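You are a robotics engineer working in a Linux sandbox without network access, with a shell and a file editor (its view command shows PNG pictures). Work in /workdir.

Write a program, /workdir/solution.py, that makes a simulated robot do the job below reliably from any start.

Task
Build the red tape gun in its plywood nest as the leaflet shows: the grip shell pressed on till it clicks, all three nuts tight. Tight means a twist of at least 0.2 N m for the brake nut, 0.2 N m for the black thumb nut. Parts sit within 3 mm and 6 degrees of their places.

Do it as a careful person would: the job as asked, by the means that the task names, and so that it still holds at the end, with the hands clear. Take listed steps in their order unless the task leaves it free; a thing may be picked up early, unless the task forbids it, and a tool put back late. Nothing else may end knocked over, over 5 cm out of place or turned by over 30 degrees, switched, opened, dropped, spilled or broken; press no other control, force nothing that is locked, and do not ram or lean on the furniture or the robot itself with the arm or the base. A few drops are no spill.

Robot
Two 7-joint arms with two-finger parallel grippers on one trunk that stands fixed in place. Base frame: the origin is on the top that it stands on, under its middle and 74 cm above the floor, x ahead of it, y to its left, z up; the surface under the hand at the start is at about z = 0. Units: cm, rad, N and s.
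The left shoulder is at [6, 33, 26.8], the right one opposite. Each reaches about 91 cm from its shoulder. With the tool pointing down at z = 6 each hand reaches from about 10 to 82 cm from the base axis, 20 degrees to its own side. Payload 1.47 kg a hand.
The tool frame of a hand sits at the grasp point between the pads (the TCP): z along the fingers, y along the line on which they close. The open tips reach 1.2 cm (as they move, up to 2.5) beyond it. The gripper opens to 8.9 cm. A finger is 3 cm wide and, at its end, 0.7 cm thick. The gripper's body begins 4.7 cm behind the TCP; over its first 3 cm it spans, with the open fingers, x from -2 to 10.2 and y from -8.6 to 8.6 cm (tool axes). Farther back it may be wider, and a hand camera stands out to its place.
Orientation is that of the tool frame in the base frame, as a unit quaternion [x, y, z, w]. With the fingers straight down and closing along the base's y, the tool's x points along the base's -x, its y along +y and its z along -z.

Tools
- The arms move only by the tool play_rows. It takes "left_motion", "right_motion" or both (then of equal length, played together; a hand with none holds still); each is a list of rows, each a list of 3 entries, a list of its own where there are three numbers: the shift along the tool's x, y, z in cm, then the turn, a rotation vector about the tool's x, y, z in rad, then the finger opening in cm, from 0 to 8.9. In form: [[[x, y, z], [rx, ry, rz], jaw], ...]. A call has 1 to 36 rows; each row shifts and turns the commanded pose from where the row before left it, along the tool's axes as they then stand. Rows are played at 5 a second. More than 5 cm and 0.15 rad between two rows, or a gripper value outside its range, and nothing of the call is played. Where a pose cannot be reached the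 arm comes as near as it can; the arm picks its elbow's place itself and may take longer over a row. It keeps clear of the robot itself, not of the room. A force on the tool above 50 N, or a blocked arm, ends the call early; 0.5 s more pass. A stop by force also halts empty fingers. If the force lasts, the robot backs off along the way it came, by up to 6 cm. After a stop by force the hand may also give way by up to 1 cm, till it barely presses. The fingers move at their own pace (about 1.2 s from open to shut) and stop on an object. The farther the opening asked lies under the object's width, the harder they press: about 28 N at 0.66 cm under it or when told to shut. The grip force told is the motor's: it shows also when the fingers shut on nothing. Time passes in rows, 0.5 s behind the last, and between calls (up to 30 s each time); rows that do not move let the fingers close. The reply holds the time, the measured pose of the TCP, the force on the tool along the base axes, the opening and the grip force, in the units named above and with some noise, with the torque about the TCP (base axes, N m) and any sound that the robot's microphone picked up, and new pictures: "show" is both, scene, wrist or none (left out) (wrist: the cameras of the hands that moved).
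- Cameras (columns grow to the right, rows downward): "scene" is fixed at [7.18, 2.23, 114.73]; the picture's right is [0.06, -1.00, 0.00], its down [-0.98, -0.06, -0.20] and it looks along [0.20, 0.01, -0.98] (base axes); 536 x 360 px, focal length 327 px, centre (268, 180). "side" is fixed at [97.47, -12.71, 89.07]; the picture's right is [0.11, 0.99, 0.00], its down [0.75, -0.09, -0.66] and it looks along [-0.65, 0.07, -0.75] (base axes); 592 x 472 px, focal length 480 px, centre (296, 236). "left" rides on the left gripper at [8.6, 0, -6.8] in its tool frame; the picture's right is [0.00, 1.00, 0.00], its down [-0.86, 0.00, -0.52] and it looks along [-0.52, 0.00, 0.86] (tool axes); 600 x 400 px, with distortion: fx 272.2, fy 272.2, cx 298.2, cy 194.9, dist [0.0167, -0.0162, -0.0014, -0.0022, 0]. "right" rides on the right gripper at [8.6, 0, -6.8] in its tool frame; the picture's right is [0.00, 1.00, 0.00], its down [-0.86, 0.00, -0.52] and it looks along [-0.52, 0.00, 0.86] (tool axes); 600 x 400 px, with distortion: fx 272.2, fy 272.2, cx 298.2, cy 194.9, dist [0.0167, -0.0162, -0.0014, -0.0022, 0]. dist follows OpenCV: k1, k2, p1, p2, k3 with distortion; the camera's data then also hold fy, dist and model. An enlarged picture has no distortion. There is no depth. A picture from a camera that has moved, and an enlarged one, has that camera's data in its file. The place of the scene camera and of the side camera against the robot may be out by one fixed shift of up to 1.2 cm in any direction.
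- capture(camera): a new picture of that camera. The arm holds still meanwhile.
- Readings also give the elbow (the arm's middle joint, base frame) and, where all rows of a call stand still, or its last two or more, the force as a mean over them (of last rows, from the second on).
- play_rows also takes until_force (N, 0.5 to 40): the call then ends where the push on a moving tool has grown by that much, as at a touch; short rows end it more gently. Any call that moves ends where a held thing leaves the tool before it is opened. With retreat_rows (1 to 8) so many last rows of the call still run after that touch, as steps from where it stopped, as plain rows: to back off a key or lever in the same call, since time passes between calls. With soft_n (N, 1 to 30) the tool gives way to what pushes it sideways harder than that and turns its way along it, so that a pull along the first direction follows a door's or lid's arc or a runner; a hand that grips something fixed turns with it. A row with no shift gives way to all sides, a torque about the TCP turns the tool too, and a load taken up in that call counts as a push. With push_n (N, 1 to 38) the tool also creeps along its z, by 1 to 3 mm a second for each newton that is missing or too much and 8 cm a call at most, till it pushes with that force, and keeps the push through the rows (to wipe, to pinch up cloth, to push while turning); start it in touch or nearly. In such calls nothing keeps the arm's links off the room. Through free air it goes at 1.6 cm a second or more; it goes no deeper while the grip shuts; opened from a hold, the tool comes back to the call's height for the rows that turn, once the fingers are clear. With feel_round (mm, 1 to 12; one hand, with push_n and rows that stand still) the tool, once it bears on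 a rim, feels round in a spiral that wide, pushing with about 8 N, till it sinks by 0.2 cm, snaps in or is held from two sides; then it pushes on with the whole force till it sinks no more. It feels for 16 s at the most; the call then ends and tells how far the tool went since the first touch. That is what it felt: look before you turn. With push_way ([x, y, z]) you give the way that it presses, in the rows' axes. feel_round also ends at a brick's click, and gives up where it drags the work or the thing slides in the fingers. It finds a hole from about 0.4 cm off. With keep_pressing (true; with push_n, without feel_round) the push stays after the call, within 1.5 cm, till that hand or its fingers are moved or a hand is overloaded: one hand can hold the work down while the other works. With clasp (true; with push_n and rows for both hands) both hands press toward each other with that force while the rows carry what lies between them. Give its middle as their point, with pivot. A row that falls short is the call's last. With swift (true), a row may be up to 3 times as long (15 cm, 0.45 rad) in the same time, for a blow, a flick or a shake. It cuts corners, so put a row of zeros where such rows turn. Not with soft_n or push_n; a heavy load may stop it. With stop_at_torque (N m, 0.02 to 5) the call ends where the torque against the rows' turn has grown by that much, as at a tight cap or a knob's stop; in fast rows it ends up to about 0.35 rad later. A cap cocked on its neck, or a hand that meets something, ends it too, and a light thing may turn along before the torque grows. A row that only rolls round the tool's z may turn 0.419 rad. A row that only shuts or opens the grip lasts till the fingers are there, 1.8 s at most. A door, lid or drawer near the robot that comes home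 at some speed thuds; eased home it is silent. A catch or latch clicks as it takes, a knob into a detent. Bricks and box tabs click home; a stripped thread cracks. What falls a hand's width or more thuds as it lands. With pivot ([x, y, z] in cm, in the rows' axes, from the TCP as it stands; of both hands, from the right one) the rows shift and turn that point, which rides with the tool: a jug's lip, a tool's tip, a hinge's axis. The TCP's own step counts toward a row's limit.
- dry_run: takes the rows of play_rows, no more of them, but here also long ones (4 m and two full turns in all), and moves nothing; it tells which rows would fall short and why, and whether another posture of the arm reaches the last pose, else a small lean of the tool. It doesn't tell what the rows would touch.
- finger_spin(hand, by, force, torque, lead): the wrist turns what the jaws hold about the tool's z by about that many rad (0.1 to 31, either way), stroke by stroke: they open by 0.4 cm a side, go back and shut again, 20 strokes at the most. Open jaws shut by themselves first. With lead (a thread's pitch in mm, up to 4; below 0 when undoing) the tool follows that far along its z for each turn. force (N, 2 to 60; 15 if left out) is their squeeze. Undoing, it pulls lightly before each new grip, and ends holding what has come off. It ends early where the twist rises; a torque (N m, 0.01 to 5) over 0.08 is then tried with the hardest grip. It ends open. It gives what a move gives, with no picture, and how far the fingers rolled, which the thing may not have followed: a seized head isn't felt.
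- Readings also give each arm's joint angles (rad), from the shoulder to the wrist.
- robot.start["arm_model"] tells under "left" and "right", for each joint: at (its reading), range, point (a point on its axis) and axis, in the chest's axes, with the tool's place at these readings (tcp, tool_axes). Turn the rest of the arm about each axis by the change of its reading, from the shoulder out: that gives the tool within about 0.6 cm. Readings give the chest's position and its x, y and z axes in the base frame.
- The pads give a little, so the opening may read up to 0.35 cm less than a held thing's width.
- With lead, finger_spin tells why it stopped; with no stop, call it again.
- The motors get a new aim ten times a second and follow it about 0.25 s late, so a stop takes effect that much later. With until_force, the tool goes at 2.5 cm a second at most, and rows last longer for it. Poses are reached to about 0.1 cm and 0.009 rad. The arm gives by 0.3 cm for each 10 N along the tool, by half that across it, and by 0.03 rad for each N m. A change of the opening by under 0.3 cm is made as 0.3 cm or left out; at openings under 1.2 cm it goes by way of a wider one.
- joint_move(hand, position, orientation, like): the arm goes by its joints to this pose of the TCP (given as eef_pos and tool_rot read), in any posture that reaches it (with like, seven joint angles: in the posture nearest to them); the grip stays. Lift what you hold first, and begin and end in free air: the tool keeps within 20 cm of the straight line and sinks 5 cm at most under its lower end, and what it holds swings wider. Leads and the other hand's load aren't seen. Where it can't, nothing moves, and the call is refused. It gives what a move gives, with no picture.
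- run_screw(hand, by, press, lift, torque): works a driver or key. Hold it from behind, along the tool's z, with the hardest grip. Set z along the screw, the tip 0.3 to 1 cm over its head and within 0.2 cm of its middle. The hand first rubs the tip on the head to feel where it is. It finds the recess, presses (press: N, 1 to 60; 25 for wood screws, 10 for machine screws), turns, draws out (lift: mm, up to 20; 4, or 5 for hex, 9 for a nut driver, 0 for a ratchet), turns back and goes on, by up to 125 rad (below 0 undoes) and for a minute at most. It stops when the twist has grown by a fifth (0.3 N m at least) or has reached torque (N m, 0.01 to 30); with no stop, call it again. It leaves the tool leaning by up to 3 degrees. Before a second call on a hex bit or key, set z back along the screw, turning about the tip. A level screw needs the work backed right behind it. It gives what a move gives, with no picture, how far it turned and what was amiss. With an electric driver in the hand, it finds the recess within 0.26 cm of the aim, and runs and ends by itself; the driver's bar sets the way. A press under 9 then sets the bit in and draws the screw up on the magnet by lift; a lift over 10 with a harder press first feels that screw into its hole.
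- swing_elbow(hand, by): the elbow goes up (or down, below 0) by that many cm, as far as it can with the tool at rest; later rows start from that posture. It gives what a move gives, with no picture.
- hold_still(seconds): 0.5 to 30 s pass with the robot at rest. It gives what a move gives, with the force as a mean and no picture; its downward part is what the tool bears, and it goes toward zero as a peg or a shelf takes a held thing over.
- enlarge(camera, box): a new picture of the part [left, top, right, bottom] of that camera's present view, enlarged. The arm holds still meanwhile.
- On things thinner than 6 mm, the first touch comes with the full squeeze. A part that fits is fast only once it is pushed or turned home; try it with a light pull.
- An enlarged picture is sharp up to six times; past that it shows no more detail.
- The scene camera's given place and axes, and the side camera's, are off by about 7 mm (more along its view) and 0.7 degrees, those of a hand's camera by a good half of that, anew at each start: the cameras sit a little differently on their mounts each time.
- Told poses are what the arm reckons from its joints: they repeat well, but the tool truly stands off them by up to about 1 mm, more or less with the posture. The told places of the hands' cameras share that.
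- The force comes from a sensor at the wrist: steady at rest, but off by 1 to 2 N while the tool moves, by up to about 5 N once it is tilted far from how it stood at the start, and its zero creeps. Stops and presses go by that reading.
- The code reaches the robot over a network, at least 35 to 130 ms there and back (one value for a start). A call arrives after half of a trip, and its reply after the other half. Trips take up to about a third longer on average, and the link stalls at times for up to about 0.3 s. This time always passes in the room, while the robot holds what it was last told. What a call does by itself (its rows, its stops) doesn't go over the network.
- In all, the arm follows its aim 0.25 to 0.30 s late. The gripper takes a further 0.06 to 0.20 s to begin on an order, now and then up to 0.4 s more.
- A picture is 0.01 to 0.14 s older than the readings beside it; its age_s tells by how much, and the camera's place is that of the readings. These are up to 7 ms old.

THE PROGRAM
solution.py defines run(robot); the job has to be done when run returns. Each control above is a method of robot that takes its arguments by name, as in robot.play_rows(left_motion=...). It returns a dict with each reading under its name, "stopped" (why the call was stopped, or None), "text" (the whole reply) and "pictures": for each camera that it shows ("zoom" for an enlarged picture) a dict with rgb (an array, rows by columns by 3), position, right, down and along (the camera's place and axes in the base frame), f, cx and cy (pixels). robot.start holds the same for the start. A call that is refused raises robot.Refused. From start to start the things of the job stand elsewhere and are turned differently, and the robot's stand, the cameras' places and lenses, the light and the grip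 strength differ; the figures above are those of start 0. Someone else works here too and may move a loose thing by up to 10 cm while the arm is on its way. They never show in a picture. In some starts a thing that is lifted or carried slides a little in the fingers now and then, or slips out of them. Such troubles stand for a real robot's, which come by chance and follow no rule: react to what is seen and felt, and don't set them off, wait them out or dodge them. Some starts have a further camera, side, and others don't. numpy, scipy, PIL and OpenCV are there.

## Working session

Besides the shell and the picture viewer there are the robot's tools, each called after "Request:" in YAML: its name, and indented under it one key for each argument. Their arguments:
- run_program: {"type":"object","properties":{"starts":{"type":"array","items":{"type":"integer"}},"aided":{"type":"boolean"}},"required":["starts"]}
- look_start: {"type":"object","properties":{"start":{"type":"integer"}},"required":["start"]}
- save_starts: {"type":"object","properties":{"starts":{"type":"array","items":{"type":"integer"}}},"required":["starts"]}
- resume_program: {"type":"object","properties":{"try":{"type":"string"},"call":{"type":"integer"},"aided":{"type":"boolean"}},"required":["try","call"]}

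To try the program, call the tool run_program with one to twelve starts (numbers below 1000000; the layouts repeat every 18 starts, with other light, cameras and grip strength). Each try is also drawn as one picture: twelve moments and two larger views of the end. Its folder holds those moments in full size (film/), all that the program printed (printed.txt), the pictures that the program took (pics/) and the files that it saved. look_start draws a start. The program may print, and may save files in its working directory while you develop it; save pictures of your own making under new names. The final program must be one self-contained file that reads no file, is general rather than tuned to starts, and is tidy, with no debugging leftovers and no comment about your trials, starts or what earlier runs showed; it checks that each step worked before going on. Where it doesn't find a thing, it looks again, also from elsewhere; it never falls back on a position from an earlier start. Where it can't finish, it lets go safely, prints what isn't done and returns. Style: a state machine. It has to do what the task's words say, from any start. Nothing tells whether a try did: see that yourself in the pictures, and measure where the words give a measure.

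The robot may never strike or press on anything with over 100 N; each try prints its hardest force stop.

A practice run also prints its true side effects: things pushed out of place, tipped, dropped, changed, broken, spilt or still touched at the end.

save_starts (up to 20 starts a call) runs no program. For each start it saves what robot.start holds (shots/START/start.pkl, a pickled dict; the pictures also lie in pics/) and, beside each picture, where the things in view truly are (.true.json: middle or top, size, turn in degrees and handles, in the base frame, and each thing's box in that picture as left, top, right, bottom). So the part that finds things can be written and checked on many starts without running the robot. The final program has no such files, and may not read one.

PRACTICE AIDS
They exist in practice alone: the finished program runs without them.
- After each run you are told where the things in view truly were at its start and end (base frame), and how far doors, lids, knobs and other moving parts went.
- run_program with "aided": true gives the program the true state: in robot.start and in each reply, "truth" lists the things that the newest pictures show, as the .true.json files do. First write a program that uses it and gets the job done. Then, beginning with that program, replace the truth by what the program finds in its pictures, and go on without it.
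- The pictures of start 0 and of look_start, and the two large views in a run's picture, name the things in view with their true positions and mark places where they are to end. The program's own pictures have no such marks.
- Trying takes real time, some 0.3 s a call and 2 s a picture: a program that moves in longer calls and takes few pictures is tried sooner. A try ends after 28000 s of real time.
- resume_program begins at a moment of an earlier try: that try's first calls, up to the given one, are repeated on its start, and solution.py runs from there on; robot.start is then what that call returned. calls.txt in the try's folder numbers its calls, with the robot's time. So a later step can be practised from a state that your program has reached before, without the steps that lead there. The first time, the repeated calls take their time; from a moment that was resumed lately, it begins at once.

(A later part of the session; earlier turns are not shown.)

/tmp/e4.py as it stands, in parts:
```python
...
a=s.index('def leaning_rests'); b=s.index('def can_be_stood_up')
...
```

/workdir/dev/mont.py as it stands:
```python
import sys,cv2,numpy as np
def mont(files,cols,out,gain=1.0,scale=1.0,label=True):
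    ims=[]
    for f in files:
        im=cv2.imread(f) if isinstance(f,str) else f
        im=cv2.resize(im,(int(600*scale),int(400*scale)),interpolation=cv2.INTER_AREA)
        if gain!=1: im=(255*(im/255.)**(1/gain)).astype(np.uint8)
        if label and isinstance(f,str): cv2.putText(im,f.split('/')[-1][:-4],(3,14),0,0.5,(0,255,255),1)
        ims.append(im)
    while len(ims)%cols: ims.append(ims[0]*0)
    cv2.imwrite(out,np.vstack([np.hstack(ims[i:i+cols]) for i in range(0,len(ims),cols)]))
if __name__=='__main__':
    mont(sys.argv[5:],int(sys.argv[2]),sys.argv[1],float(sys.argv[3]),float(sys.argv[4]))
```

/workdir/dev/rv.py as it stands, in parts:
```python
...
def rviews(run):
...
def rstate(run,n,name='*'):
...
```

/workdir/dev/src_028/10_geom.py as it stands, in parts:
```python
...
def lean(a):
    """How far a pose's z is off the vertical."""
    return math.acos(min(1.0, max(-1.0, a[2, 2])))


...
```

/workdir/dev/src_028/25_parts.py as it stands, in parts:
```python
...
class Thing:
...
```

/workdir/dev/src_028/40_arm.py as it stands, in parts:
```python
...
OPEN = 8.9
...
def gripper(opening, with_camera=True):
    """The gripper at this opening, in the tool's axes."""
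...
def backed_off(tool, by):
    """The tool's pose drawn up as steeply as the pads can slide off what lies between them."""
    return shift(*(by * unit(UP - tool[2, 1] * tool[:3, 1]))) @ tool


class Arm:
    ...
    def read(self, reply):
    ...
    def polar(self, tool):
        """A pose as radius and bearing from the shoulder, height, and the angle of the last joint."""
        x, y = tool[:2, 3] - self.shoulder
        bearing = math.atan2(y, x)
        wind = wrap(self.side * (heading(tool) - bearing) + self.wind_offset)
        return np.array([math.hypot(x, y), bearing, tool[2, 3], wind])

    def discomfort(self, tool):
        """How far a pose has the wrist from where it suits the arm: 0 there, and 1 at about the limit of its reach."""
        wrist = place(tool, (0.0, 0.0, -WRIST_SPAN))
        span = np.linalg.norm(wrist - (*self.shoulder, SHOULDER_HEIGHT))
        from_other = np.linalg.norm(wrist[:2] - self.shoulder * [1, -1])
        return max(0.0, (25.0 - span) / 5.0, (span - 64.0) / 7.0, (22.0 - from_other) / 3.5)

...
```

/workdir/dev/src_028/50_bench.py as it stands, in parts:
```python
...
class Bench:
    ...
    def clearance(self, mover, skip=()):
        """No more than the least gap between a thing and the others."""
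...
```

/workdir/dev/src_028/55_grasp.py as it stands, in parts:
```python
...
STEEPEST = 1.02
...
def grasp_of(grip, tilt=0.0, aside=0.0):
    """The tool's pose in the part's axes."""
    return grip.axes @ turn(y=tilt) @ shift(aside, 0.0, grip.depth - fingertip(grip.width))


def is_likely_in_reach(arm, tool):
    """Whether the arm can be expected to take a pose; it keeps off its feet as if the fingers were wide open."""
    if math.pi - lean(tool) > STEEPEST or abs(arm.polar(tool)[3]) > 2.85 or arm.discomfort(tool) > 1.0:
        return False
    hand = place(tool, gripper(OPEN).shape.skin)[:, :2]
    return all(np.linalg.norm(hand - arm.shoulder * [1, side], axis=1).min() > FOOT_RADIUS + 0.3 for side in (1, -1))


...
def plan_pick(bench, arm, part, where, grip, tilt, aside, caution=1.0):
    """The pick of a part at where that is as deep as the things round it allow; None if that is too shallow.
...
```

```bash
cd /workdir; cat dev/brief.sh; grep -v '^   \(fit\|mv\|press\|spin\)' runs/028_start26/out.txt | cut -c1-200 | sed -n 1,150p
```

```text
#!/bin/bash
# brief.sh RUN : compact story of a run
awk '/^\[[0-9]+ t=/{n=$1; sub(/\[/,"",n)} /^DROP|^TROUBLE|^SKIP|SEEK|   pick|next_part|CRASH/{print n": "$0}' $1/out.txt | sed 's/array//g; s/the held thing left the tool/LEFT/; s/arm was stopped on its way//; s/  */ /g' | cut -c1-${2:-170}
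[0 t=0.0 cpu=1] start grip shell
[2 t=2.4 cpu=1] find_frame grip shell
[8 t=19.1 cpu=4] calibrate grip shell
   calib 5 [-0.24  0.37  0.5 ] [-0.002  0.001  0.01 ] [26.49 32.29  0.  ] -0.0009 0.64
   calib 5 [0.26 0.3  0.33] [ 0.005 -0.004  0.006] [26.52 32.3   0.  ] -0.0015 0.57
[64 t=93.2 cpu=6] take_stock grip shell
   search side plate (array([29.6, 12.5,  1.4]), 0.0) 2
   search tape roll (array([-1.5, 13.4,  2.4]), 0.0) 1
   confirm tape hub [18.1 16.9  2. ] 0.69 (array([18.1, 16.9,  2. ]), array([0., 0., 1.])) v31 5s
   search tape hub (array([18.1, 16.9,  2. ]), 0.0) 13
   confirm tape wiper [39.3 55.6  1.6] 0.66 (array([39.3, 55.6,  1.6]), array([ 0.03, -0.98,  0.22])) v34 7s
   search tape wiper (array([39.3, 55.6,  1.6]), 1.35) 56
   search brake pad (array([22. , 73.3,  2. ]), 0.0) 0
   confirm brake nut [38.1 16.6  1.1] 0.81 (array([38.1, 16.6,  0.8]), array([-0.,  0.,  1.])) v37 4s
   search brake nut (array([38.1, 16.6,  0.8]), 0.0) 12
   search brass washer (array([21.7, 61.5,  2. ]), 0.0) 0
   search black thumb nut (array([48.4,  2.4,  0.8]), 0.0) 0
   confirm black thumb nut [15.7 -2.8  0.6] 0.72 (array([15.9, -2.6,  0.7]), array([ 0., -0.,  1.])) v40 4s
   search black thumb nut (array([15.9, -2.6,  0.7]), 0.0) 5
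   search grip shell (array([30.8, -4.3,  0.8]), 0.0) 1
   search spacer sleeve (array([44.2, 68.9,  2.6]), 0.0) 1
   confirm spacer sleeve [11.  46.9  2.6] 0.83 (array([12.7, 45. ,  2.6]), array([-0.,  0.,  1.])) v43 3s
   search spacer sleeve (array([12.7, 45. ,  2.6]), 0.0) 6
   search rubber roller (array([17.6, 44.8,  2.5]), 0.0) 1
   search tape guide (array([13.1, 69.8,  2.5]), 0.0) 2
   confirm brake spring [46.  83.1  0.8] 0.63 (array([45.9, 83.2,  0.6]), array([-0., -0.,  1.])) v46 3s
   search brake spring (array([45.9, 83.2,  0.6]), 0.0) 4
[183 t=389.4 cpu=119] choose_part grip shell
[183 t=389.4 cpu=119] approach grip shell
   pick left w=3.40 tilt=0.00 aside=0.00 overlap=0.84 tcp=[30.8 -4.3  3.1] -> carry
[185 t=398.5 cpu=119] locate grip shell
[188 t=399.9 cpu=119] grasp grip shell
[192 t=406.1 cpu=119] carry grip shell
DROP grip shell carry 22 27 [27.7 44.9 13.6]
TROUBLE grip shell carry the left arm was stopped on its way: the held thing left the tool
Trouble in carry: the left arm was stopped on its way: the held thing left the tool
[195 t=413.6 cpu=119] recover grip shell
[197 t=416.9 cpu=119] seek grip shell
   confirm grip shell [24.6 39.8  3. ] 0.62 (array([24.7, 39.7,  3. ]), array([ 0.  , -0.45, -0.89])) v54 7s
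   search grip shell (array([24.7, 39.7,  3. ]), 2.67) 23
   SEEK grip shell believed (array([24.7, 39.7,  3. ]), array([ 0.  , -0.45, -0.89])) truth [([24.7, 39.8, 3.0], 153)]
[215 t=461.4 cpu=143] approach grip shell
[215 t=461.4 cpu=145] drag grip shell
TROUBLE grip shell drag no hand can take the grip shell
Trouble in drag: no hand can take the grip shell
[215 t=461.4 cpu=145] recover grip shell
[217 t=473.7 cpu=145] seek grip shell
   confirm grip shell [24.6 39.8  3. ] 0.69 (array([24.6, 39.8,  3. ]), array([-0.  , -0.45, -0.9 ])) v60 8s
   search grip shell (array([24.6, 39.8,  3. ]), 2.68) 25
   SEEK grip shell believed (array([24.6, 39.8,  3. ]), array([-0.  , -0.45, -0.9 ])) truth [([24.7, 39.8, 3.0], 153)]
[235 t=519.2 cpu=170] approach grip shell
[235 t=519.2 cpu=173] drag grip shell
TROUBLE grip shell drag no hand can take the grip shell
Trouble in drag: no hand can take the grip shell
[235 t=519.2 cpu=174] recover grip shell
[237 t=532.5 cpu=174] seek grip shell
   confirm grip shell [24.6 39.8  3. ] 0.72 (array([24.6, 39.8,  3. ]), array([-0.  , -0.45, -0.9 ])) v66 8s
   search grip shell (array([24.6, 39.8,  3. ]), 2.68) 23
   SEEK grip shell believed (array([24.6, 39.8,  3. ]), array([-0.  , -0.45, -0.9 ])) truth [([24.7, 39.8, 3.0], 153)]
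[255 t=576.3 cpu=197] approach grip shell
[255 t=576.3 cpu=200] drag grip shell
TROUBLE grip shell drag no hand can take the grip shell
Trouble in drag: no hand can take the grip shell
[255 t=576.3 cpu=200] recover grip shell
[257 t=588.8 cpu=200] seek grip shell
   confirm grip shell [24.7 39.8  3.1] 0.64 (array([24.7, 39.8,  3. ]), array([-0.  ,  0.45, -0.89])) v72 8s
   search grip shell (array([24.7, 39.8,  3. ]), 2.68) 26
   SEEK grip shell believed (array([24.7, 39.8,  3. ]), array([-0.  ,  0.45, -0.89])) truth [([24.7, 39.8, 3.0], 153)]
[275 t=634.5 cpu=226] approach grip shell
[275 t=634.5 cpu=229] drag grip shell
TROUBLE grip shell drag no hand can take the grip shell
Trouble in drag: no hand can take the grip shell
[275 t=634.5 cpu=229] give_up grip shell
SKIPPED grip shell
[275 t=634.5 cpu=229] choose_part tape wiper
[275 t=634.5 cpu=229] approach tape wiper
   pick left w=6.80 tilt=0.90 aside=0.00 overlap=1.30 tcp=[39.4 55.8  3.2] -> set_down
[277 t=656.4 cpu=236] locate tape wiper
[280 t=657.8 cpu=236] grasp tape wiper
[284 t=664.4 cpu=236] set_down tape wiper
[291 t=679.6 cpu=236] approach tape wiper
   pick left w=1.10 tilt=0.00 aside=0.00 overlap=1.90 tcp=[48.2 20.6  5.5] -> carry
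[293 t=684.8 cpu=237] locate tape wiper
[296 t=686.1 cpu=237] grasp tape wiper
[300 t=692.8 cpu=237] carry tape wiper
   SOUND heard thud
DROP tape wiper carry 4 11 [41.4 27.2 16. ]
TROUBLE tape wiper carry the left arm was stopped on its way: the held thing left the tool
Trouble in carry: the left arm was stopped on its way: the held thing left the tool
[303 t=696.1 cpu=237] recover tape wiper
[305 t=698.8 cpu=237] seek tape wiper
   confirm tape wiper [41.8 19.3  0.4] 0.68 (array([41.8, 19.3,  0.4]), array([-0.1,  1. ,  0. ])) v83 8s
   search tape wiper (array([41.8, 19.3,  0.4]), 1.57) 26
   SEEK tape wiper believed (array([41.8, 19.3,  0.4]), array([-0.1,  1. ,  0. ])) truth [([41.8, 19.3, 0.3], 90)]
[323 t=750.1 cpu=263] approach tape wiper
[323 t=750.1 cpu=278] drag tape wiper
[328 t=783.4 cpu=279] seek tape wiper
   confirm tape wiper [44.4 19.2  0.5] 0.67 (array([44.4, 19.2,  0.4]), array([-0.1,  1. ,  0. ])) v89 7s
   search tape wiper (array([44.4, 19.2,  0.4]), 1.57) 22
   SEEK tape wiper believed (array([44.4, 19.2,  0.4]), array([-0.1,  1. ,  0. ])) truth [([44.4, 19.2, 0.3], 90)]
[346 t=833.2 cpu=301] approach tape wiper
   pick left w=5.00 tilt=0.10 aside=0.50 overlap=1.02 tcp=[43.2 20.   2.4] -> set_down
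[348 t=854.2 cpu=314] locate tape wiper
[351 t=855.6 cpu=314] grasp tape wiper
[355 t=862.2 cpu=314] set_down tape wiper
[361 t=876.6 cpu=317] seek tape wiper
   confirm tape wiper [37.2 54.1  1.3] 0.69 (array([37.2, 54.1,  1.3]), array([-0.08,  0.93,  0.35])) v98 9s
   search tape wiper (array([37.2, 54.1,  1.3]), 1.21) 90
   SEEK tape wiper believed (array([37.2, 54.1,  1.3]), array([-0.08,  0.93,  0.35])) truth [([37.1, 54.1, 1.2], 70)]
[379 t=938.8 cpu=408] approach tape wiper
   pick left w=6.80 tilt=0.91 aside=0.00 overlap=1.72 tcp=[37.4 54.4  2.8] -> set_down
[381 t=955.3 cpu=412] locate tape wiper
[384 t=956.6 cpu=413] grasp tape wiper
[388 t=963.6 cpu=413] set_down tape wiper
[394 t=977.3 cpu=413] seek tape wiper
   confirm tape wiper [50.2 20.2  2.5] 0.75 (array([50.2, 20.1,  2.5]), array([-0.,  0.,  1.])) v107 9s
   search tape wiper (array([50.2, 20.1,  2.5]), 0.0) 10
   SEEK tape wiper believed (array([50.2, 20.1,  2.5]), array([-0.,  0.,  1.])) truth [([50.3, 20.3, 2.5], 0)]
[414 t=1019.6 cpu=423] approach tape wiper
   pick left w=1.10 tilt=-0.00 aside=0.00 overlap=1.92 tcp=[51.9 19.2  5.5] -> carry
[416 t=1031.4 cpu=424] locate tape wiper
[419 t=1032.8 cpu=424] grasp tape wiper
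[423 t=1039.6 cpu=424] carry tape wiper
[425 t=1045.0 cpu=424] align tape wiper
[432 t=1048.9 cpu=424] engage tape wiper
[434 t=1051.1 cpu=425] lower tape wiper
[435 t=1054.3 cpu=425] let_go tape wiper
[437 t=1057.6 cpu=425] inspect tape wiper
[444 t=1068.9 cpu=425] next_part tape wiper
[444 t=1068.9 cpu=425] choose_part tape guide
[444 t=1068.9 cpu=425] approach tape guide
   pick left w=1.10 tilt=0.00 aside=0.00 overlap=1.92 tcp=[13.4 69.   5.5] -> carry
[447 t=1080.9 cpu=426] locate tape guide
[450 t=1082.1 cpu=426] grasp tape guide
[454 t=1089.0 cpu=426] carry tape guide
DROP tape guide carry 27 30 [36.  36.4 12.6]
TROUBLE tape guide carry the left arm was stopped on its way: the held thing left the tool
Trouble in carry: the left arm was stopped on its way: the held thing left the tool
[457 t=1097.0 cpu=426] recover tape guide
[459 t=1100.2 cpu=426] seek tape guide
   confirm tape guide [36.9 41.1  2.5] 0.69 (array([36.9, 41.1,  2.5]), array([-0.01, -1.  ,  0.  ])) v124 9s
   search tape guide (array([36.9, 41.1,  2.5]), 1.57) 113
   SEEK tape guide believed (array([36.9, 41.1,  2.5]), array([-0.01, -1.  ,  0.  ])) truth [([36.8, 41.0, 2.6], 90)]
[477 t=1160.0 cpu=540] approach tape guide
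   pick left w=5.00 tilt=0.01 aside=0.00 overlap=0.98 tcp=[36.5 40.7  3.7] -> set_down
[479 t=1179.9 cpu=546] locate tape guide
[482 t=1181.1 cpu=546] grasp tape guide
[486 t=1187.9 cpu=546] set_down tape guide
[492 t=1214.7 cpu=563] seek tape guide
   confirm tape guide [30.7 21.5  1.9] 0.68 (array([30.7, 21.4,  1.9]), array([-0.01, -0.94,  0.34])) v133 8s
```

View /workdir/runs/028_start26/film.png

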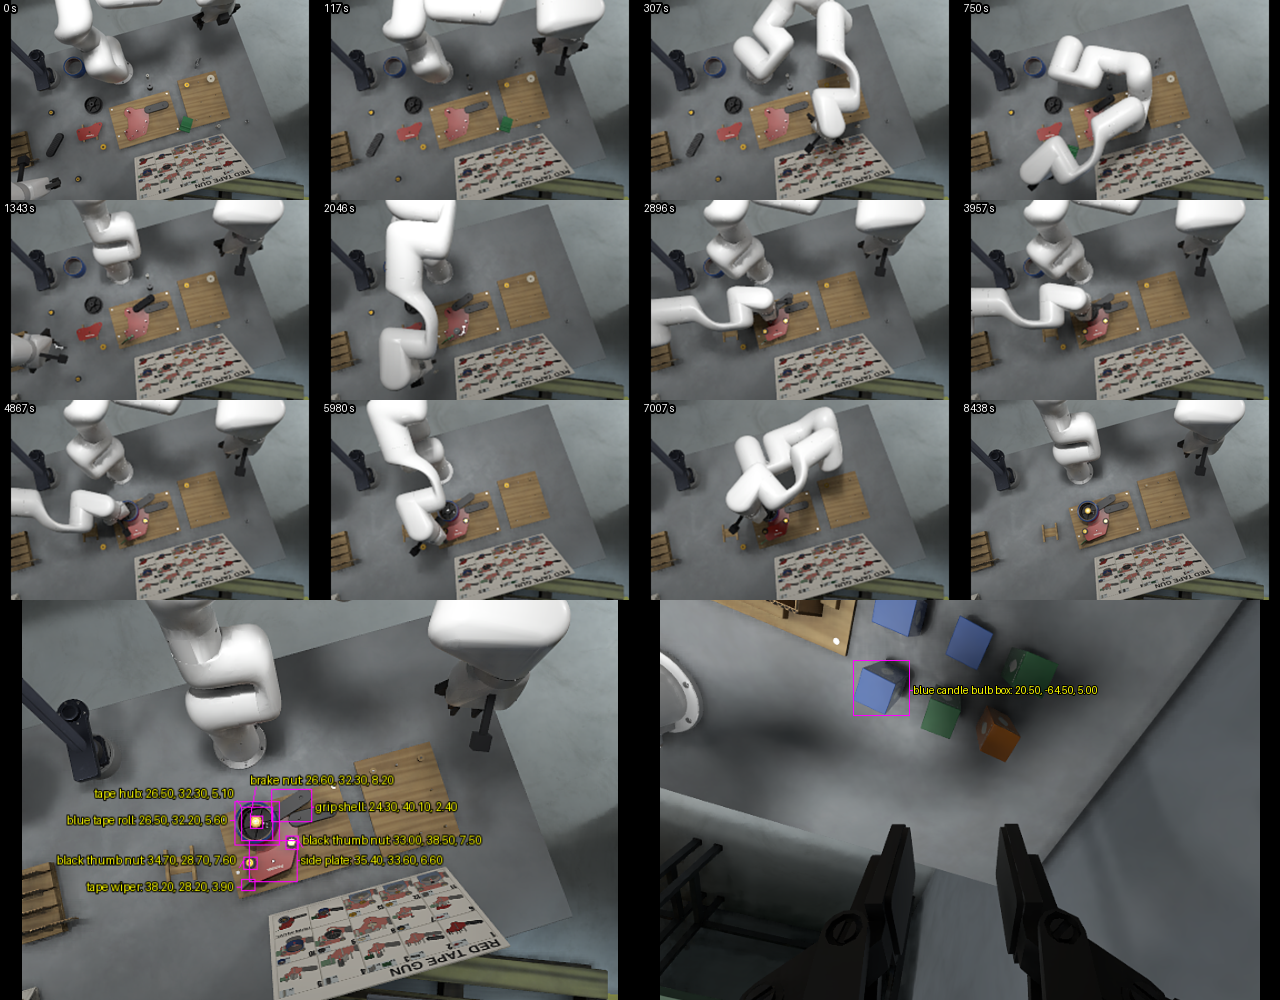

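```bash
cd /workdir; for r in 20 22 23; do echo == $r; dev/brief.sh runs/028_start$r 190 | grep -v next_part | awk -F: '$1<1000' | head -60; done
```

```text
== 20
168: pick right w=3.40 tilt=-0.45 aside=0.50 overlap=0.56 tcp=[ 43. -39.8 3. ] -> set_down
185: pick right w=3.40 tilt=0.00 aside=0.00 overlap=1.10 tcp=[14. 8.8 2.8] -> carry
194: DROP grip shell carry 10 13 [32.6 9.8 8.4]
194: TROUBLE grip shell carry the right : LEFT
199: SEEK grip shell believed (([21.5, 10.5, 0.9]), ([0. , 0.04, 1. ])) truth [([21.5, 10.5, 0.9], 0)]
219: pick left w=3.40 tilt=-0.00 aside=0.00 overlap=1.12 tcp=[21.4 10.5 2.9] -> carry
263: pick left w=1.10 tilt=-0.01 aside=0.00 overlap=1.92 tcp=[38.3 21.5 6.5] -> carry
272: DROP tape wiper carry 12 19 [42.7 -1. 15.9]
272: TROUBLE tape wiper carry the left : LEFT
277: SEEK tape wiper believed (([42.7, -0.3, 3.8]), ([-0.05, 0.18, 0.98])) truth [([42.6, -0.2, 3.8], 11)]
295: pick left w=1.10 tilt=0.05 aside=0.00 overlap=0.86 tcp=[42.7 1.7 7.9] -> carry
324: pick left w=1.10 tilt=0.00 aside=0.00 overlap=1.92 tcp=[48. 45. 5.5] -> carry
333: DROP tape guide carry 14 21 [44.2 6.6 18. ]
333: TROUBLE tape guide carry the left : LEFT
338: SEEK tape guide believed (([44.6, 5.9, 2.5]), ([-0. , 0.01, 1. ])) truth [([50.5, 13.9, 2.8], 31)]
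338: TROUBLE tape guide seek the tape guide was not found again
528: SEEK tape guide believed (([44.6, 5.9, 2.5]), ([-0. , 0.01, 1. ])) truth [([50.5, 13.9, 2.8], 31)]
528: TROUBLE tape guide seek the tape guide was not found again
687: SEEK tape guide believed (([44.6, 5.9, 2.5]), ([-0. , 0.01, 1. ])) truth [([50.5, 13.9, 2.8], 31)]
687: TROUBLE tape guide seek the tape guide was not found again
823: SEEK tape guide believed (([44.6, 5.9, 2.5]), ([-0. , 0.01, 1. ])) truth [([50.5, 13.9, 2.8], 31)]
823: TROUBLE tape guide seek the tape guide was not found again
== 22
220: pick right w=3.40 tilt=-0.00 aside=0.00 overlap=1.12 tcp=[ 36.5 -38.3 2.8] -> carry
227: DROP grip shell grasp 4 6 [ 36.5 -38.3 9.8]
227: TROUBLE grip shell grasp the right : LEFT
234: SEEK grip shell believed (([ 41.1, -40.1, 0.9]), ([-0.01, -0. , -1. ])) truth [([41.2, -40.2, 0.9], 180)]
252: pick right w=3.40 tilt=-2.14 aside=0.50 overlap=1.38 tcp=[ 41.5 -38.9 2.7] -> set_down
268: SEEK grip shell believed (([ 54.8, -36. , 0.9]), ([ 0.01, -0.06, 1. ])) truth [([54.8, -36.1, 0.9], 0)]
286: pick right w=3.40 tilt=0.01 aside=0.00 overlap=1.12 tcp=[ 54.7 -36. 2.9] -> carry
331: pick left w=1.10 tilt=-0.00 aside=0.00 overlap=1.92 tcp=[31.4 30.8 6.5] -> carry
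343: DROP tape wiper carry 4 18 [39.4 19.5 15.9]
343: TROUBLE tape wiper carry the left : LEFT
348: SEEK tape wiper believed (([37.3, 23.4, 3.5]), ([-0., -0., 1.])) truth [([37.3, 23.3, 3.5], 0)]
366: pick left w=1.10 tilt=0.00 aside=0.00 overlap=1.92 tcp=[35.5 24.2 6.5] -> carry
395: pick left w=4.91 tilt=-0.30 aside=0.00 overlap=2.72 tcp=[16.9 45.3 4.5] -> set_down
410: pick left w=1.10 tilt=0.00 aside=0.00 overlap=1.90 tcp=[55.6 32. 5.5] -> carry
415: DROP tape guide grasp 4 6 [55.8 32.1 12.4]
415: TROUBLE tape guide grasp the left : LEFT
422: SEEK tape guide believed (([54.3, 30. , 1.2]), ([-0., -1., -0.])) truth [([54.3, 29.9, 1.2], 90)]
441: pick left w=5.00 tilt=0.00 aside=0.00 overlap=1.00 tcp=[54.5 29.4 2.3] -> set_down
456: SEEK tape guide believed (([24.5, 0.9, 1.9]), ([-0.01, -0.94, 0.34])) truth [([24.5, 0.9, 2.0], 70)]
492: pick right w=4.91 tilt=-0.75 aside=-0.50 overlap=1.38 tcp=[25. 1.5 3.9] -> set_down
517: SEEK tape guide believed (([ 47.2, -36.3, 2.4]), ([-0., -0., 1.])) truth [([47.4, -36.4, 2.5], 0)]
535: pick right w=1.10 tilt=-0.00 aside=0.00 overlap=1.92 tcp=[ 46.9 -37. 5.4] -> carry
566: pick left w=2.80 tilt=0.00 aside=0.00 overlap=1.92 tcp=[30.3 19.4 5.5] -> carry
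598: pick left w=1.30 tilt=0.00 aside=0.00 overlap=1.92 tcp=[41.5 32.1 6.7] -> carry
627: pick left w=1.30 tilt=-0.00 aside=0.00 overlap=1.92 tcp=[49.6 19.8 5.7] -> carry
656: pick right w=5.40 tilt=0.00 aside=0.00 overlap=0.30 tcp=[ 44.3 -24.8 3. ] -> carry
687: pick right w=2.58 tilt=-0.00 aside=0.00 overlap=1.16 tcp=[ 57.1 -24.9 2.8] -> carry
731: pick right w=2.58 tilt=-0.03 aside=0.50 overlap=1.16 tcp=[ 25.4 -30.5 2.8] -> carry
736: TROUBLE black thumb nut grasp the right : right hand out of reach, approached as far as the arm can: row 1 (row 1:
740: SEEK black thumb nut believed (([ 25. , -30.3, 0.7]), ([-0., -0., 1.])) truth [([37.9, 3.5, 7.4], 0), ([25.0, -30.3, 0.8], 0)]
758: pick right w=2.58 tilt=0.00 aside=1.00 overlap=1.16 tcp=[ 25.9 -30. 2.7] -> carry
794: SEEK black thumb nut believed (([39.5, -6.2, 8. ]), ([-0.02, -0. , 1. ])) truth [([37.8, 3.6, 7.5], 0), ([39.6, -6.2, 8.0], 0)]
812: pick right w=2.58 tilt=0.01 aside=0.00 overlap=1.16 tcp=[39.5 -6.2 10. ] -> carry
856: pick left w=3.60 tilt=-0.00 aside=0.00 overlap=0.40 tcp=[27.3 38. 3.9] -> carry
889: pick right w=2.20 tilt=0.00 aside=0.00 overlap=0.76 tcp=[18.2 11.3 5.6] -> carry
920: pick right w=1.11 tilt=-0.00 aside=0.00 overlap=1.42 tcp=[ 24.5 -12.1 5.8] -> carry
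949: pick right w=1.36 tilt=0.30 aside=1.00 overlap=0.82 tcp=[18.7 23.6 3. ] -> set_down
964: pick right w=1.36 tilt=0.00 aside=0.00 overlap=0.90 tcp=[17. 8.9 2.7] -> carry
993: pick right w=2.20 tilt=-0.00 aside=0.00 overlap=0.40 tcp=[27.5 26.2 4.1] -> carry
== 23
221: pick right w=3.40 tilt=-0.00 aside=0.00 overlap=1.12 tcp=[ 58.1 -55.4 2.8] -> carry
228: SEEK grip shell believed (([ 62. , -48.4, 0.9]), ([0., 0., 1.])) truth [([61.9, -48.5, 0.9], 0)]
246: pick right w=3.40 tilt=0.00 aside=0.00 overlap=1.12 tcp=[ 62. -48.4 2.8] -> carry
251: DROP grip shell grasp 4 6 [ 62. -48.3 9.9]
251: TROUBLE grip shell grasp the right : LEFT
258: SEEK grip shell believed (([ 62.9, -47.2, 0.9]), ([0., 0., 1.])) truth [([62.8, -47.2, 0.9], 0)]
276: pick right w=3.40 tilt=0.00 aside=0.00 overlap=1.12 tcp=[ 62.9 -47.2 2.9] -> carry
318: pick right w=1.10 tilt=0.00 aside=0.00 overlap=1.92 tcp=[ 9.5 -6. 5.5] -> carry
327: DROP tape wiper carry 17 21 [ 42.5 -24.8 14.4]
327: TROUBLE tape wiper carry the right : LEFT
332: SEEK tape wiper believed (([ 35.1, -42.2, 0.5]), ([-0.08, -1. , -0.01])) truth [([35.1, -42.2, 0.6], 90)]
350: pick right w=5.00 tilt=3.06 aside=0.00 overlap=1.00 tcp=[ 35.9 -40.4 2.4] -> set_down
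365: SEEK tape wiper believed (([24.8, -6.4, 1.3]), ([-0.08, -0.94, 0.34])) truth [([24.8, -6.4, 1.4], 70)]
383: pick right w=6.80 tilt=0.92 aside=0.00 overlap=1.56 tcp=[24.6 -6.5 2.8] -> set_down
398: SEEK tape wiper believed (([17. , 15.9, 2.5]), ([0., 0., 1.])) truth [([17.2, 15.8, 2.5], 0)]
426: pick right w=1.10 tilt=-0.00 aside=0.00 overlap=1.92 tcp=[16.3 14.1 5.5] -> carry
455: pick left w=1.10 tilt=-0.00 aside=0.00 overlap=1.92 tcp=[48.4 25.3 5.4] -> carry
466: DROP tape guide carry 10 22 [48.7 -1.4 15.9]
466: TROUBLE tape guide carry the left : LEFT
471: SEEK tape guide believed (([48.5, -2.2, 2.5]), ([-0. , 0.01, 1. ])) truth [([51.5, 1.9, 2.6], 49)]
471: TROUBLE tape guide seek the tape guide was not found again
637: SEEK tape guide believed (([51.4, 1.7, 2.5]), ([-0.04, -0.75, 0.66])) truth [([51.5, 1.9, 2.6], 49)]
784: pick left w=4.91 tilt=-0.82 aside=1.00 overlap=1.06 tcp=[50.3 2.6 4.1] -> set_down
800: SEEK tape guide believed (([14.4, -7.8, 2.5]), ([-0., 0., 1.])) truth [([14.6, -7.7, 2.5], 0)]
818: pick right w=1.10 tilt=0.00 aside=0.00 overlap=1.92 tcp=[14.7 -8.6 5.5] -> carry
853: SEEK tape guide believed (([17.1, 16.1, 2.5]), ([-0., -0., 1.])) truth [([17.2, 16.1, 2.5], 0)]
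875: pick right w=1.10 tilt=0.00 aside=0.00 overlap=1.92 tcp=[17.4 15.3 5.5] -> carry
905: pick right w=2.80 tilt=-0.00 aside=0.00 overlap=1.92 tcp=[11.9 5.9 5.5] -> carry
934: pick right w=1.30 tilt=0.00 aside=0.00 overlap=1.92 tcp=[49.3 9. 6.7] -> carry
963: pick right w=1.30 tilt=0.00 aside=0.00 overlap=1.92 tcp=[44.1 8.4 6.7] -> carry
992: pick right w=5.40 tilt=-0.00 aside=0.00 overlap=0.30 tcp=[ 46.2 -40.9 3.1] -> carry
```

```bash
cd /workdir; sed -n '/^\[758 /,/^\[856 /p' runs/028_start22/out.txt | cut -c1-200 | head -90; echo ======; sed -n '/^\[818 /,/^\[875 /p' runs/028_start23/out.txt | cut -c1-200; cat dev/t_plan.py
```

```text
[758 t=1596.0 cpu=372] approach black thumb nut
   pick right w=2.58 tilt=0.00 aside=1.00 overlap=1.16 tcp=[ 25.9 -30.    2.7] -> carry
[760 t=1604.7 cpu=372] locate black thumb nut
   fit black thumb nut v206 s=0.69 d=[-0.01 -0.03  0.02] r=[-0.001  0.001 -0.007]
   fit black thumb nut v207 s=0.63 d=[-0.02  0.06  0.01] r=[-0.     0.001  0.004]
[763 t=1607.0 cpu=372] grasp black thumb nut
[767 t=1613.3 cpu=373] carry black thumb nut
[769 t=1617.2 cpu=373] align black thumb nut
   fit black thumb nut v208 s=0.52 d=[-0.04 -0.02  0.05] r=[0.001 0.006 0.   ]
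   fit black thumb nut v208 s=0.53 d=[-0.08 -0.02  0.08] r=[0.002 0.003 0.003]
   fit frame v208 s=0.40 d=[-0.04  0.02 -0.02] r=[ 0.001 -0.002  0.007]
   fit black thumb nut v210 s=0.51 d=[-0.04 -0.02  0.05] r=[ 0.001  0.007 -0.001]
   fit black thumb nut v210 s=0.53 d=[-0.08 -0.02  0.08] r=[0.001 0.004 0.004]
   fit frame v210 s=0.49 d=[-0.07  0.03 -0.02] r=[ 0.001 -0.     0.003]
[776 t=1620.8 cpu=373] engage black thumb nut
   mv r to z=10.02 err=[-0.01 -0.01  0.45] rot=[-0.001  0.    -0.001] F=[-0.1  0.1 -0.3] w=2.64 TOUCH
   FEEL moved [-0.27  0.05 -0.52] in tool axes [-0.08 -0.26  0.52] stopped in row 2 (right hand): it sank and bears again, or is held from two sides; the commanded pose is now t
   fit black thumb nut v212 s=0.48 d=[-0.01 -0.02  0.  ] r=[ 0.003  0.013 -0.003]
   fit black thumb nut v212 s=0.48 d=[-0.   -0.02 -0.  ] r=[ 0.006  0.016 -0.005]
[779 t=1636.2 cpu=373] lower black thumb nut
   mv r to z=10.01 err=[ 0.   -0.02 -0.03] rot=[0. 0. 0.] F=[ 1.1 -0.3  0.1] w=2.64 
[780 t=1637.4 cpu=373] let_go black thumb nut
[782 t=1640.4 cpu=373] inspect black thumb nut
   fit black thumb nut v213 s=0.00 d=[0. 0. 0.] r=[0.001] all: 0.27@0.2 0.27@0.2 0.23@0.8 0.20@0.3 0.19@0.3 0.15@0.9
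[794 t=1656.9 cpu=374] seek black thumb nut
   confirm black thumb nut [39.5 -6.2  8. ] 0.63 (array([39.5, -6.2,  8. ]), array([-0.02, -0.  ,  1.  ])) v222 6s
   search black thumb nut (array([39.5, -6.2,  8. ]), 0.02) 32
   SEEK black thumb nut believed (array([39.5, -6.2,  8. ]), array([-0.02, -0.  ,  1.  ])) truth [([37.8, 3.6, 7.5], 0), ([39.6, -6.2, 8.0], 0)]
[812 t=1712.0 cpu=407] approach black thumb nut
   pick right w=2.58 tilt=0.01 aside=0.00 overlap=1.16 tcp=[39.5 -6.2 10. ] -> carry
[814 t=1724.2 cpu=409] locate black thumb nut
   fit black thumb nut v223 s=0.64 d=[-0.02 -0.01  0.  ] r=[-0.    -0.    -0.002]
   fit black thumb nut v224 s=0.57 d=[ 0.03  0.04 -0.01] r=[-0.    -0.001 -0.005]
[817 t=1725.6 cpu=409] grasp black thumb nut
[821 t=1731.9 cpu=409] carry black thumb nut
[823 t=1733.7 cpu=409] align black thumb nut
   fit black thumb nut v225 s=0.56 d=[ 0.01 -0.03  0.01] r=[-0.003  0.018 -0.002]
   fit black thumb nut v225 s=0.55 d=[-0.1  -0.02  0.1 ] r=[-0.009  0.008 -0.005]
   fit frame v225 s=0.55 d=[-0.13  0.08 -0.02] r=[ 0.001  0.001 -0.006]
   fit black thumb nut v227 s=0.52 d=[-0.04 -0.03  0.05] r=[-0.001  0.007 -0.008]
   fit black thumb nut v227 s=0.55 d=[-0.1  -0.02  0.1 ] r=[-0.008  0.01  -0.005]
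   fit frame v227 s=0.56 d=[ 0.03 -0.01 -0.02] r=[ 0.001 -0.001 -0.004]
[830 t=1737.2 cpu=410] engage black thumb nut
   mv r to z=10.03 err=[-0.02 -0.    0.  ] rot=[0.004 0.004 0.   ] F=[ 0.8 -0.5  0. ] w=2.56 
   fit black thumb nut v229 s=0.48 d=[ 0.   -0.03  0.02] r=[-0.002  0.011 -0.002]
   fit black thumb nut v229 s=0.49 d=[-0.04 -0.02  0.06] r=[-0.007  0.007 -0.007]
[832 t=1739.4 cpu=410] lower black thumb nut
   mv r to z=10.05 err=[-0.02 -0.   -0.02] rot=[0.001 0.    0.001] F=[ 0.7 -0.4  0.2] w=2.56 
[833 t=1740.6 cpu=410] let_go black thumb nut
[835 t=1744.2 cpu=410] inspect black thumb nut
   fit black thumb nut v230 s=0.57 d=[-0.   -0.02  0.52] r=[0.004] all: 0.57@0.5 0.57@0.5 0.12@-0.0
[841 t=1749.4 cpu=410] tighten black thumb nut
   spin 18.675 [39.55 -6.24  9.84] 
   spin 15.708 [39.51 -6.28  9.5 ] 
   spin 3.595 [39.46 -6.2   9.82] the twist at the wrist rose to the torque asked for
[850 t=1919.7 cpu=411] inspect black thumb nut
   fit black thumb nut v232 s=0.53 d=[-0.04 -0.04 -0.04] r=[0.004] all: 0.53@-0.0 0.15@1.0 0.12@0.5
[856 t=1924.9 cpu=411] next_part black thumb nut
======
[818 t=1860.7 cpu=867] approach tape guide
   pick right w=1.10 tilt=0.00 aside=0.00 overlap=1.92 tcp=[14.7 -8.6  5.5] -> carry
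[822 t=1882.2 cpu=868] locate tape guide
   fit tape guide v228 s=0.59 d=[ 0.11 -0.05 -0.02] r=[ 0.001 -0.001 -0.002]
   fit tape guide v229 s=0.54 d=[-0.02 -0.02 -0.03] r=[-0.001 -0.     0.001]
[825 t=1883.5 cpu=868] grasp tape guide
[829 t=1890.3 cpu=868] carry tape guide
[834 t=1890.3 cpu=868] set_down tape guide
   fit tape guide v230 s=0.50 d=[-0.02 -0.04  0.02] r=[-0.009  0.    -0.013]
   fit tape guide v230 s=0.51 d=[-0.02 -0.04  0.02] r=[-0.011  0.001 -0.014]
   mv r to z=6.98 err=[0.12 0.02 0.01] rot=[ 0.     0.001 -0.007] F=[-0.5 -0.2 -0.9] w=1.04 
   mv r to z=5.38 err=[0.11 0.05 0.04] rot=[0.002 0.    0.001] F=[-0.4 -0.4 -0.1] w=1.04 
   mv r to z=12.41 err=[0.04 0.04 0.  ] rot=[0. 0. 0.] F=[-0.4 -0.4 -0.4] w=1.76 
[853 t=1904.0 cpu=869] seek tape guide
   confirm tape guide [17.1 16.   2.5] 0.64 (array([17.1, 16.1,  2.5]), array([-0., -0.,  1.])) v236 8s
   search tape guide (array([17.1, 16.1,  2.5]), 0.0) 53
   SEEK tape guide believed (array([17.1, 16.1,  2.5]), array([-0., -0.,  1.])) truth [([17.2, 16.1, 2.5], 0)]
[875 t=1965.5 cpu=922] approach tape guide
exec(open('/workdir/dev/rv.py').read())
import time
def pdesc(j,arm,p,st):
    g,rest=table_rest(j.part.kind,p.grip,p.hold)
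    return (f'  {arm.hand} w={p.grip.width:.2f} tilt={p.tilt:.2f} aside={p.aside:.2f} overlap={p.overlap:.2f} back={(-p.tool[:3,2]).round(2)} camdir={p.tool[:3,0].round(2)} tcp={p.tool[:3,3].round(1)} wind={arm.polar(p.tool)[3]:.2f} disc={arm.discomfort(p.tool):.1f} -> {st.__name__} grade {g}')
def show(j,n=4):
    t=time.time()
    for arm,p,st in itertools.islice(j.plans(),n): print(pdesc(j,arm,p,st),f'{time.time()-t:.1f}s')
if __name__=='__main__':
    j=rstate(sys.argv[1],int(sys.argv[2]),'approach'); print(j.part.kind.name,j.part.centre,j.part.where[:3,:3].round(2).tolist(),len(j.failed_picks)); show(j,int(sys.argv[3]))
```

```bash
cd /workdir; cat dev/lib.py; cat > /tmp/v.py <<'E'
exec(open('/workdir/dev/rv.py').read())
run=sys.argv[1]; D=rviews(run); ims=[]
for i in map(int,sys.argv[2:]):
    im=cv2.imread(D[i]['file']); im=np.clip(255*(im/255.)**0.7,0,255).astype(np.uint8); im=cv2.resize(im,(600,400)); cv2.putText(im,str(i),(5,20),0,.6,(0,255,255),1); ims.append(im)
while len(ims)%3: ims.append(ims[0]*0)
cv2.imwrite('/tmp/a.png',np.vstack([np.hstack(ims[k:k+3]) for k in range(0,len(ims),3)]))
E
cp /tmp/v.py dev/show_views.py; python dev/show_views.py runs/028_start26 49 50 51 52 53 54
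```

```text
import sys,glob; sys.path.insert(0,'/workdir/dev')
for _f in sorted(glob.glob('/workdir/dev/src/*.py')): exec(compile(open(_f).read(),_f,'exec'))
from pio import *
from mont import mont
def toolpose(r,h): return pose(Rotation.from_quat(r[h+'_tool_rot']).as_matrix(),r[h+'_eef_pos'])
def canvas(view,up=1):
    im=np.clip(255*(view.rgb/255)**0.75,0,255).astype(np.uint8)[:,:,::-1].copy()
    return cv2.resize(im,None,fx=up,fy=up) if up!=1 else im
def draw(view,shape,where,up=1,im=None,col=(0,255,0)):
    if im is None: im=canvas(view,up)
    _,px,_,_=view.visible_edges(shape,where)
    for u,v in (px+0.5)*up-0.5: cv2.circle(im,(int(round(u*16)),int(round(v*16))),12,col,-1,cv2.LINE_AA,4)
    return im
```

View /tmp/a.png

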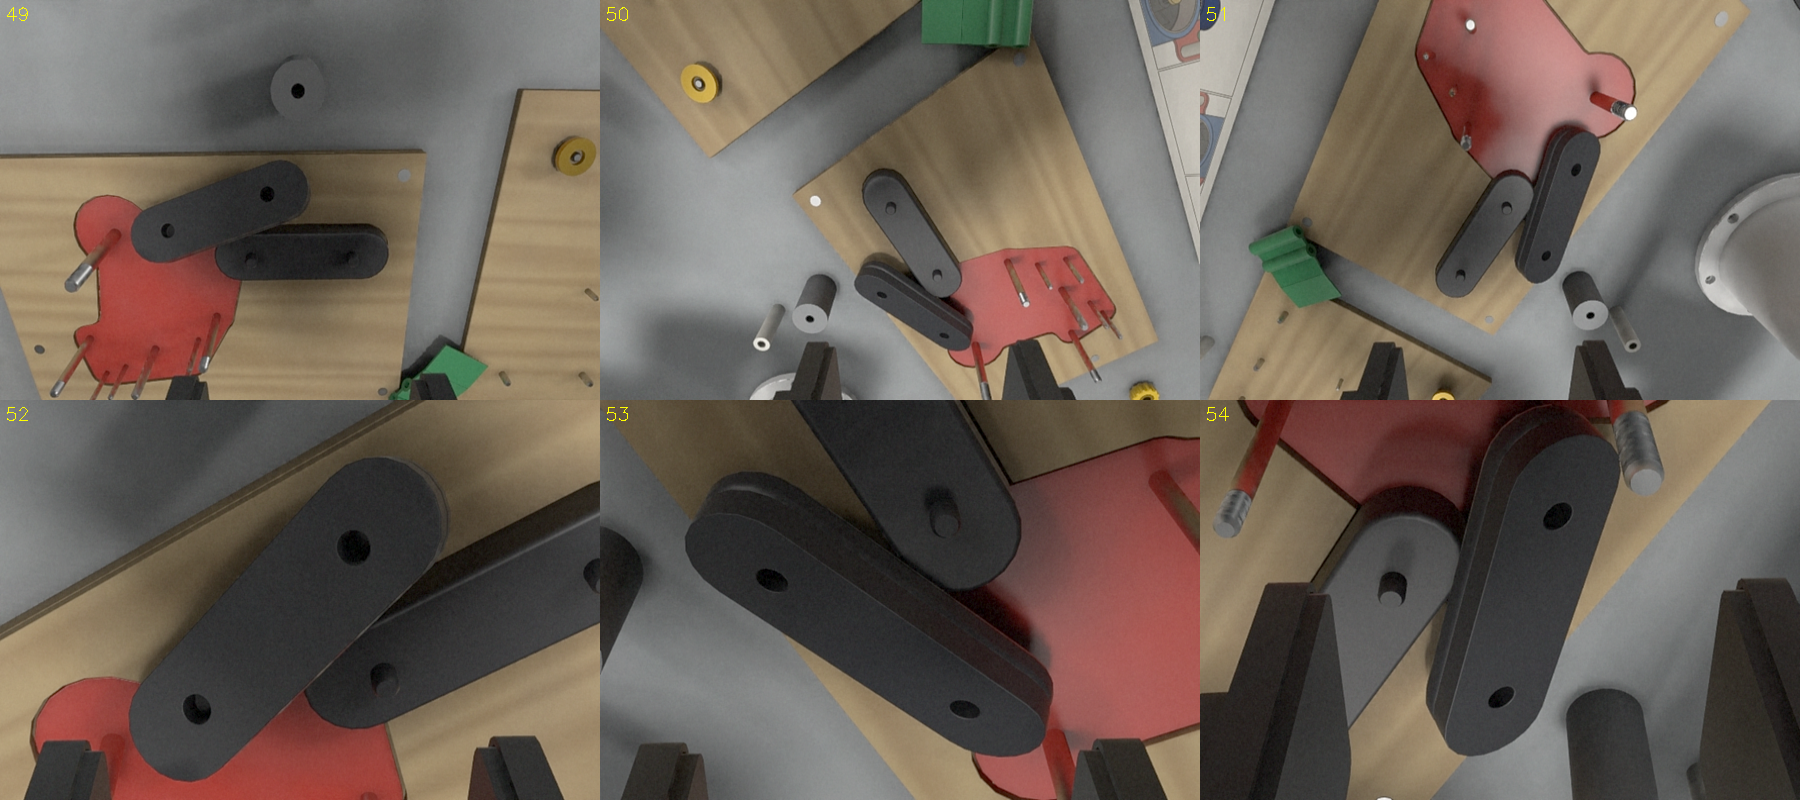

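```bash
cd /workdir; cat > dev/t_why.py <<'E'
"""why no pick: RUN N"""
exec(open('/workdir/dev/rv.py').read())
import collections
j=rstate(sys.argv[1],int(sys.argv[2]),'approach'); b=j.bench; part=j.part; kind=part.kind; where=part.where
print(kind.name,part.centre,where[:3,:3].round(2).tolist())
for arm in b.arms:
  for gi,grip in enumerate(kind.grips):
    ups=(where@grip.axes)[2,:3]
    if abs(ups[1])>0.55 or ups[2]>grip.most_upward: continue
    out=[]
    for slope in (0,.3,-.3,.45,-.45,.6,-.6,.8,-.8,1,-1):
        tool=where@grasp_of(grip,math.atan2(-ups[0],-ups[2])+slope,0); t1=backed_off(tool,1.0)
        if math.pi-lean(t1)>STEEPEST: out.append('steep')
        elif abs(arm.polar(t1)[3])>2.85: out.append('wind')
        elif arm.discomfort(t1)>1: out.append(f'disc{arm.discomfort(t1):.1f}')
        elif not is_likely_in_reach(arm,t1): out.append('foot')
        else:
            p=plan_pick(b,arm,part,where,grip,math.atan2(-ups[0],-ups[2])+slope,0)
            if p: out.append(f'OK{p.overlap:.1f}')
            else:
                h=Thing(gripper(round(min(OPEN,grip.width+grip.play),1)),tool)
                g={t.kind.name:b.clearance(h,[x for x in b.obstacles if x is not t]) for t in b.obstacles}
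                n=min(g,key=g.get); out.append(f'{n[:6]}{g[n]:.1f}')
    print(arm.hand,gi,f'w{grip.width:.1f}',grip.axes[:3,3].round(1),ups.round(2),' '.join(out))
E
python dev/t_why.py runs/028_start26 215
```

```text
grip shell [24.656 39.75   3.004] [[0.33, -0.84, 0.43], [-0.94, -0.3, 0.15], [0.0, -0.45, -0.89]]
left 0 w3.4 [0. 0. 1.] [-0.   -0.45  0.89] disc3.5 disc2.7 disc2.8 disc2.1 disc2.1 disc1.4 disc1.4 rubber-0.9 frame-1.0 steep steep
left 1 w3.4 [0. 0. 1.] [0.   0.45 0.89] disc3.5 disc2.8 disc2.7 disc2.1 disc2.1 disc1.4 disc1.4 frame-1.0 rubber-0.9 steep steep
left 4 w3.4 [2. 0. 1.] [-0.   -0.45  0.89] disc3.4 disc3.0 disc2.5 disc2.4 disc1.8 disc1.7 disc1.1 rubber-0.8 frame-1.8 steep steep
left 5 w3.4 [2. 0. 1.] [0.   0.45 0.89] disc3.4 disc2.5 disc3.0 disc1.8 disc2.4 disc1.1 disc1.7 frame-1.8 nest-0.9 steep steep
left 8 w3.4 [-2.  0.  1.] [-0.   -0.45  0.89] disc3.4 disc2.4 disc3.0 disc1.7 disc2.4 disc1.0 disc1.7 rubber-1.1 frame-1.8 steep steep
left 9 w3.4 [-2.  0.  1.] [0.   0.45 0.89] disc3.4 disc3.0 disc2.4 disc2.4 disc1.7 disc1.7 disc1.0 frame-1.5 rubber-1.1 steep steep
left 12 w3.4 [3.7 0.  1. ] [-0.   -0.45  0.89] disc3.3 disc3.2 disc2.2 disc2.6 disc1.5 disc1.9 frame-0.9 rubber-0.7 nest-1.0 steep steep
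left 13 w3.4 [3.7 0.  1. ] [0.   0.45 0.89] disc3.3 disc2.2 disc3.2 disc1.5 disc2.6 frame-0.9 disc1.9 frame-0.8 nest-1.0 steep steep
left 16 w3.4 [-3.7  0.   1. ] [-0.   -0.45  0.89] disc3.3 disc2.2 disc3.2 disc1.4 disc2.7 rubber-1.1 disc2.0 rubber-1.1 disc1.0 steep steep
left 17 w3.4 [-3.7  0.   1. ] [0.   0.45 0.89] disc3.3 disc3.2 disc2.2 disc2.7 disc1.4 disc2.0 rubber-1.1 disc1.0 rubber-1.1 steep steep
right 0 w3.4 [0. 0. 1.] [-0.   -0.45  0.89] disc4.1 wind disc3.1 wind disc2.2 wind disc1.3 wind frame-1.0 steep steep
right 1 w3.4 [0. 0. 1.] [0.   0.45 0.89] disc4.1 disc3.1 disc3.0 disc2.2 disc2.3 disc1.3 disc2.8 frame-1.0 disc3.4 steep steep
right 4 w3.4 [2. 0. 1.] [-0.   -0.45  0.89] disc4.1 wind disc2.7 wind disc1.7 wind frame-1.3 wind frame-1.8 steep steep
right 5 w3.4 [2. 0. 1.] [0.   0.45 0.89] disc4.1 disc2.7 disc3.4 disc1.7 disc2.6 frame-1.3 disc2.5 frame-1.8 disc3.2 steep steep
right 8 w3.4 [-2.  0.  1.] [-0.   -0.45  0.89] disc4.0 wind disc3.5 wind disc2.6 wind disc1.7 wind frame-1.8 steep steep
right 9 w3.4 [-2.  0.  1.] [0.   0.45 0.89] disc4.0 disc3.5 disc2.6 disc2.6 disc2.6 disc1.7 disc3.1 frame-1.5 disc3.7 steep steep
right 12 w3.4 [3.7 0.  1. ] [-0.   -0.45  0.89] disc3.9 wind disc2.3 wind disc1.3 wind frame-0.9 wind nest-1.0 steep steep
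right 13 w3.4 [3.7 0.  1. ] [0.   0.45 0.89] disc3.9 disc2.3 disc3.7 disc1.3 disc2.9 frame-0.9 disc2.3 frame-0.8 disc3.0 steep steep
right 16 w3.4 [-3.7  0.   1. ] [-0.   -0.45  0.89] disc3.9 wind disc3.7 wind disc3.0 wind disc2.1 wind frame-2.3 steep steep
right 17 w3.4 [-3.7  0.   1. ] [0.   0.45 0.89] disc3.9 disc3.7 disc2.3 disc3.0 disc2.8 disc2.1 disc3.3 frame-2.1 disc3.9 steep steep
```

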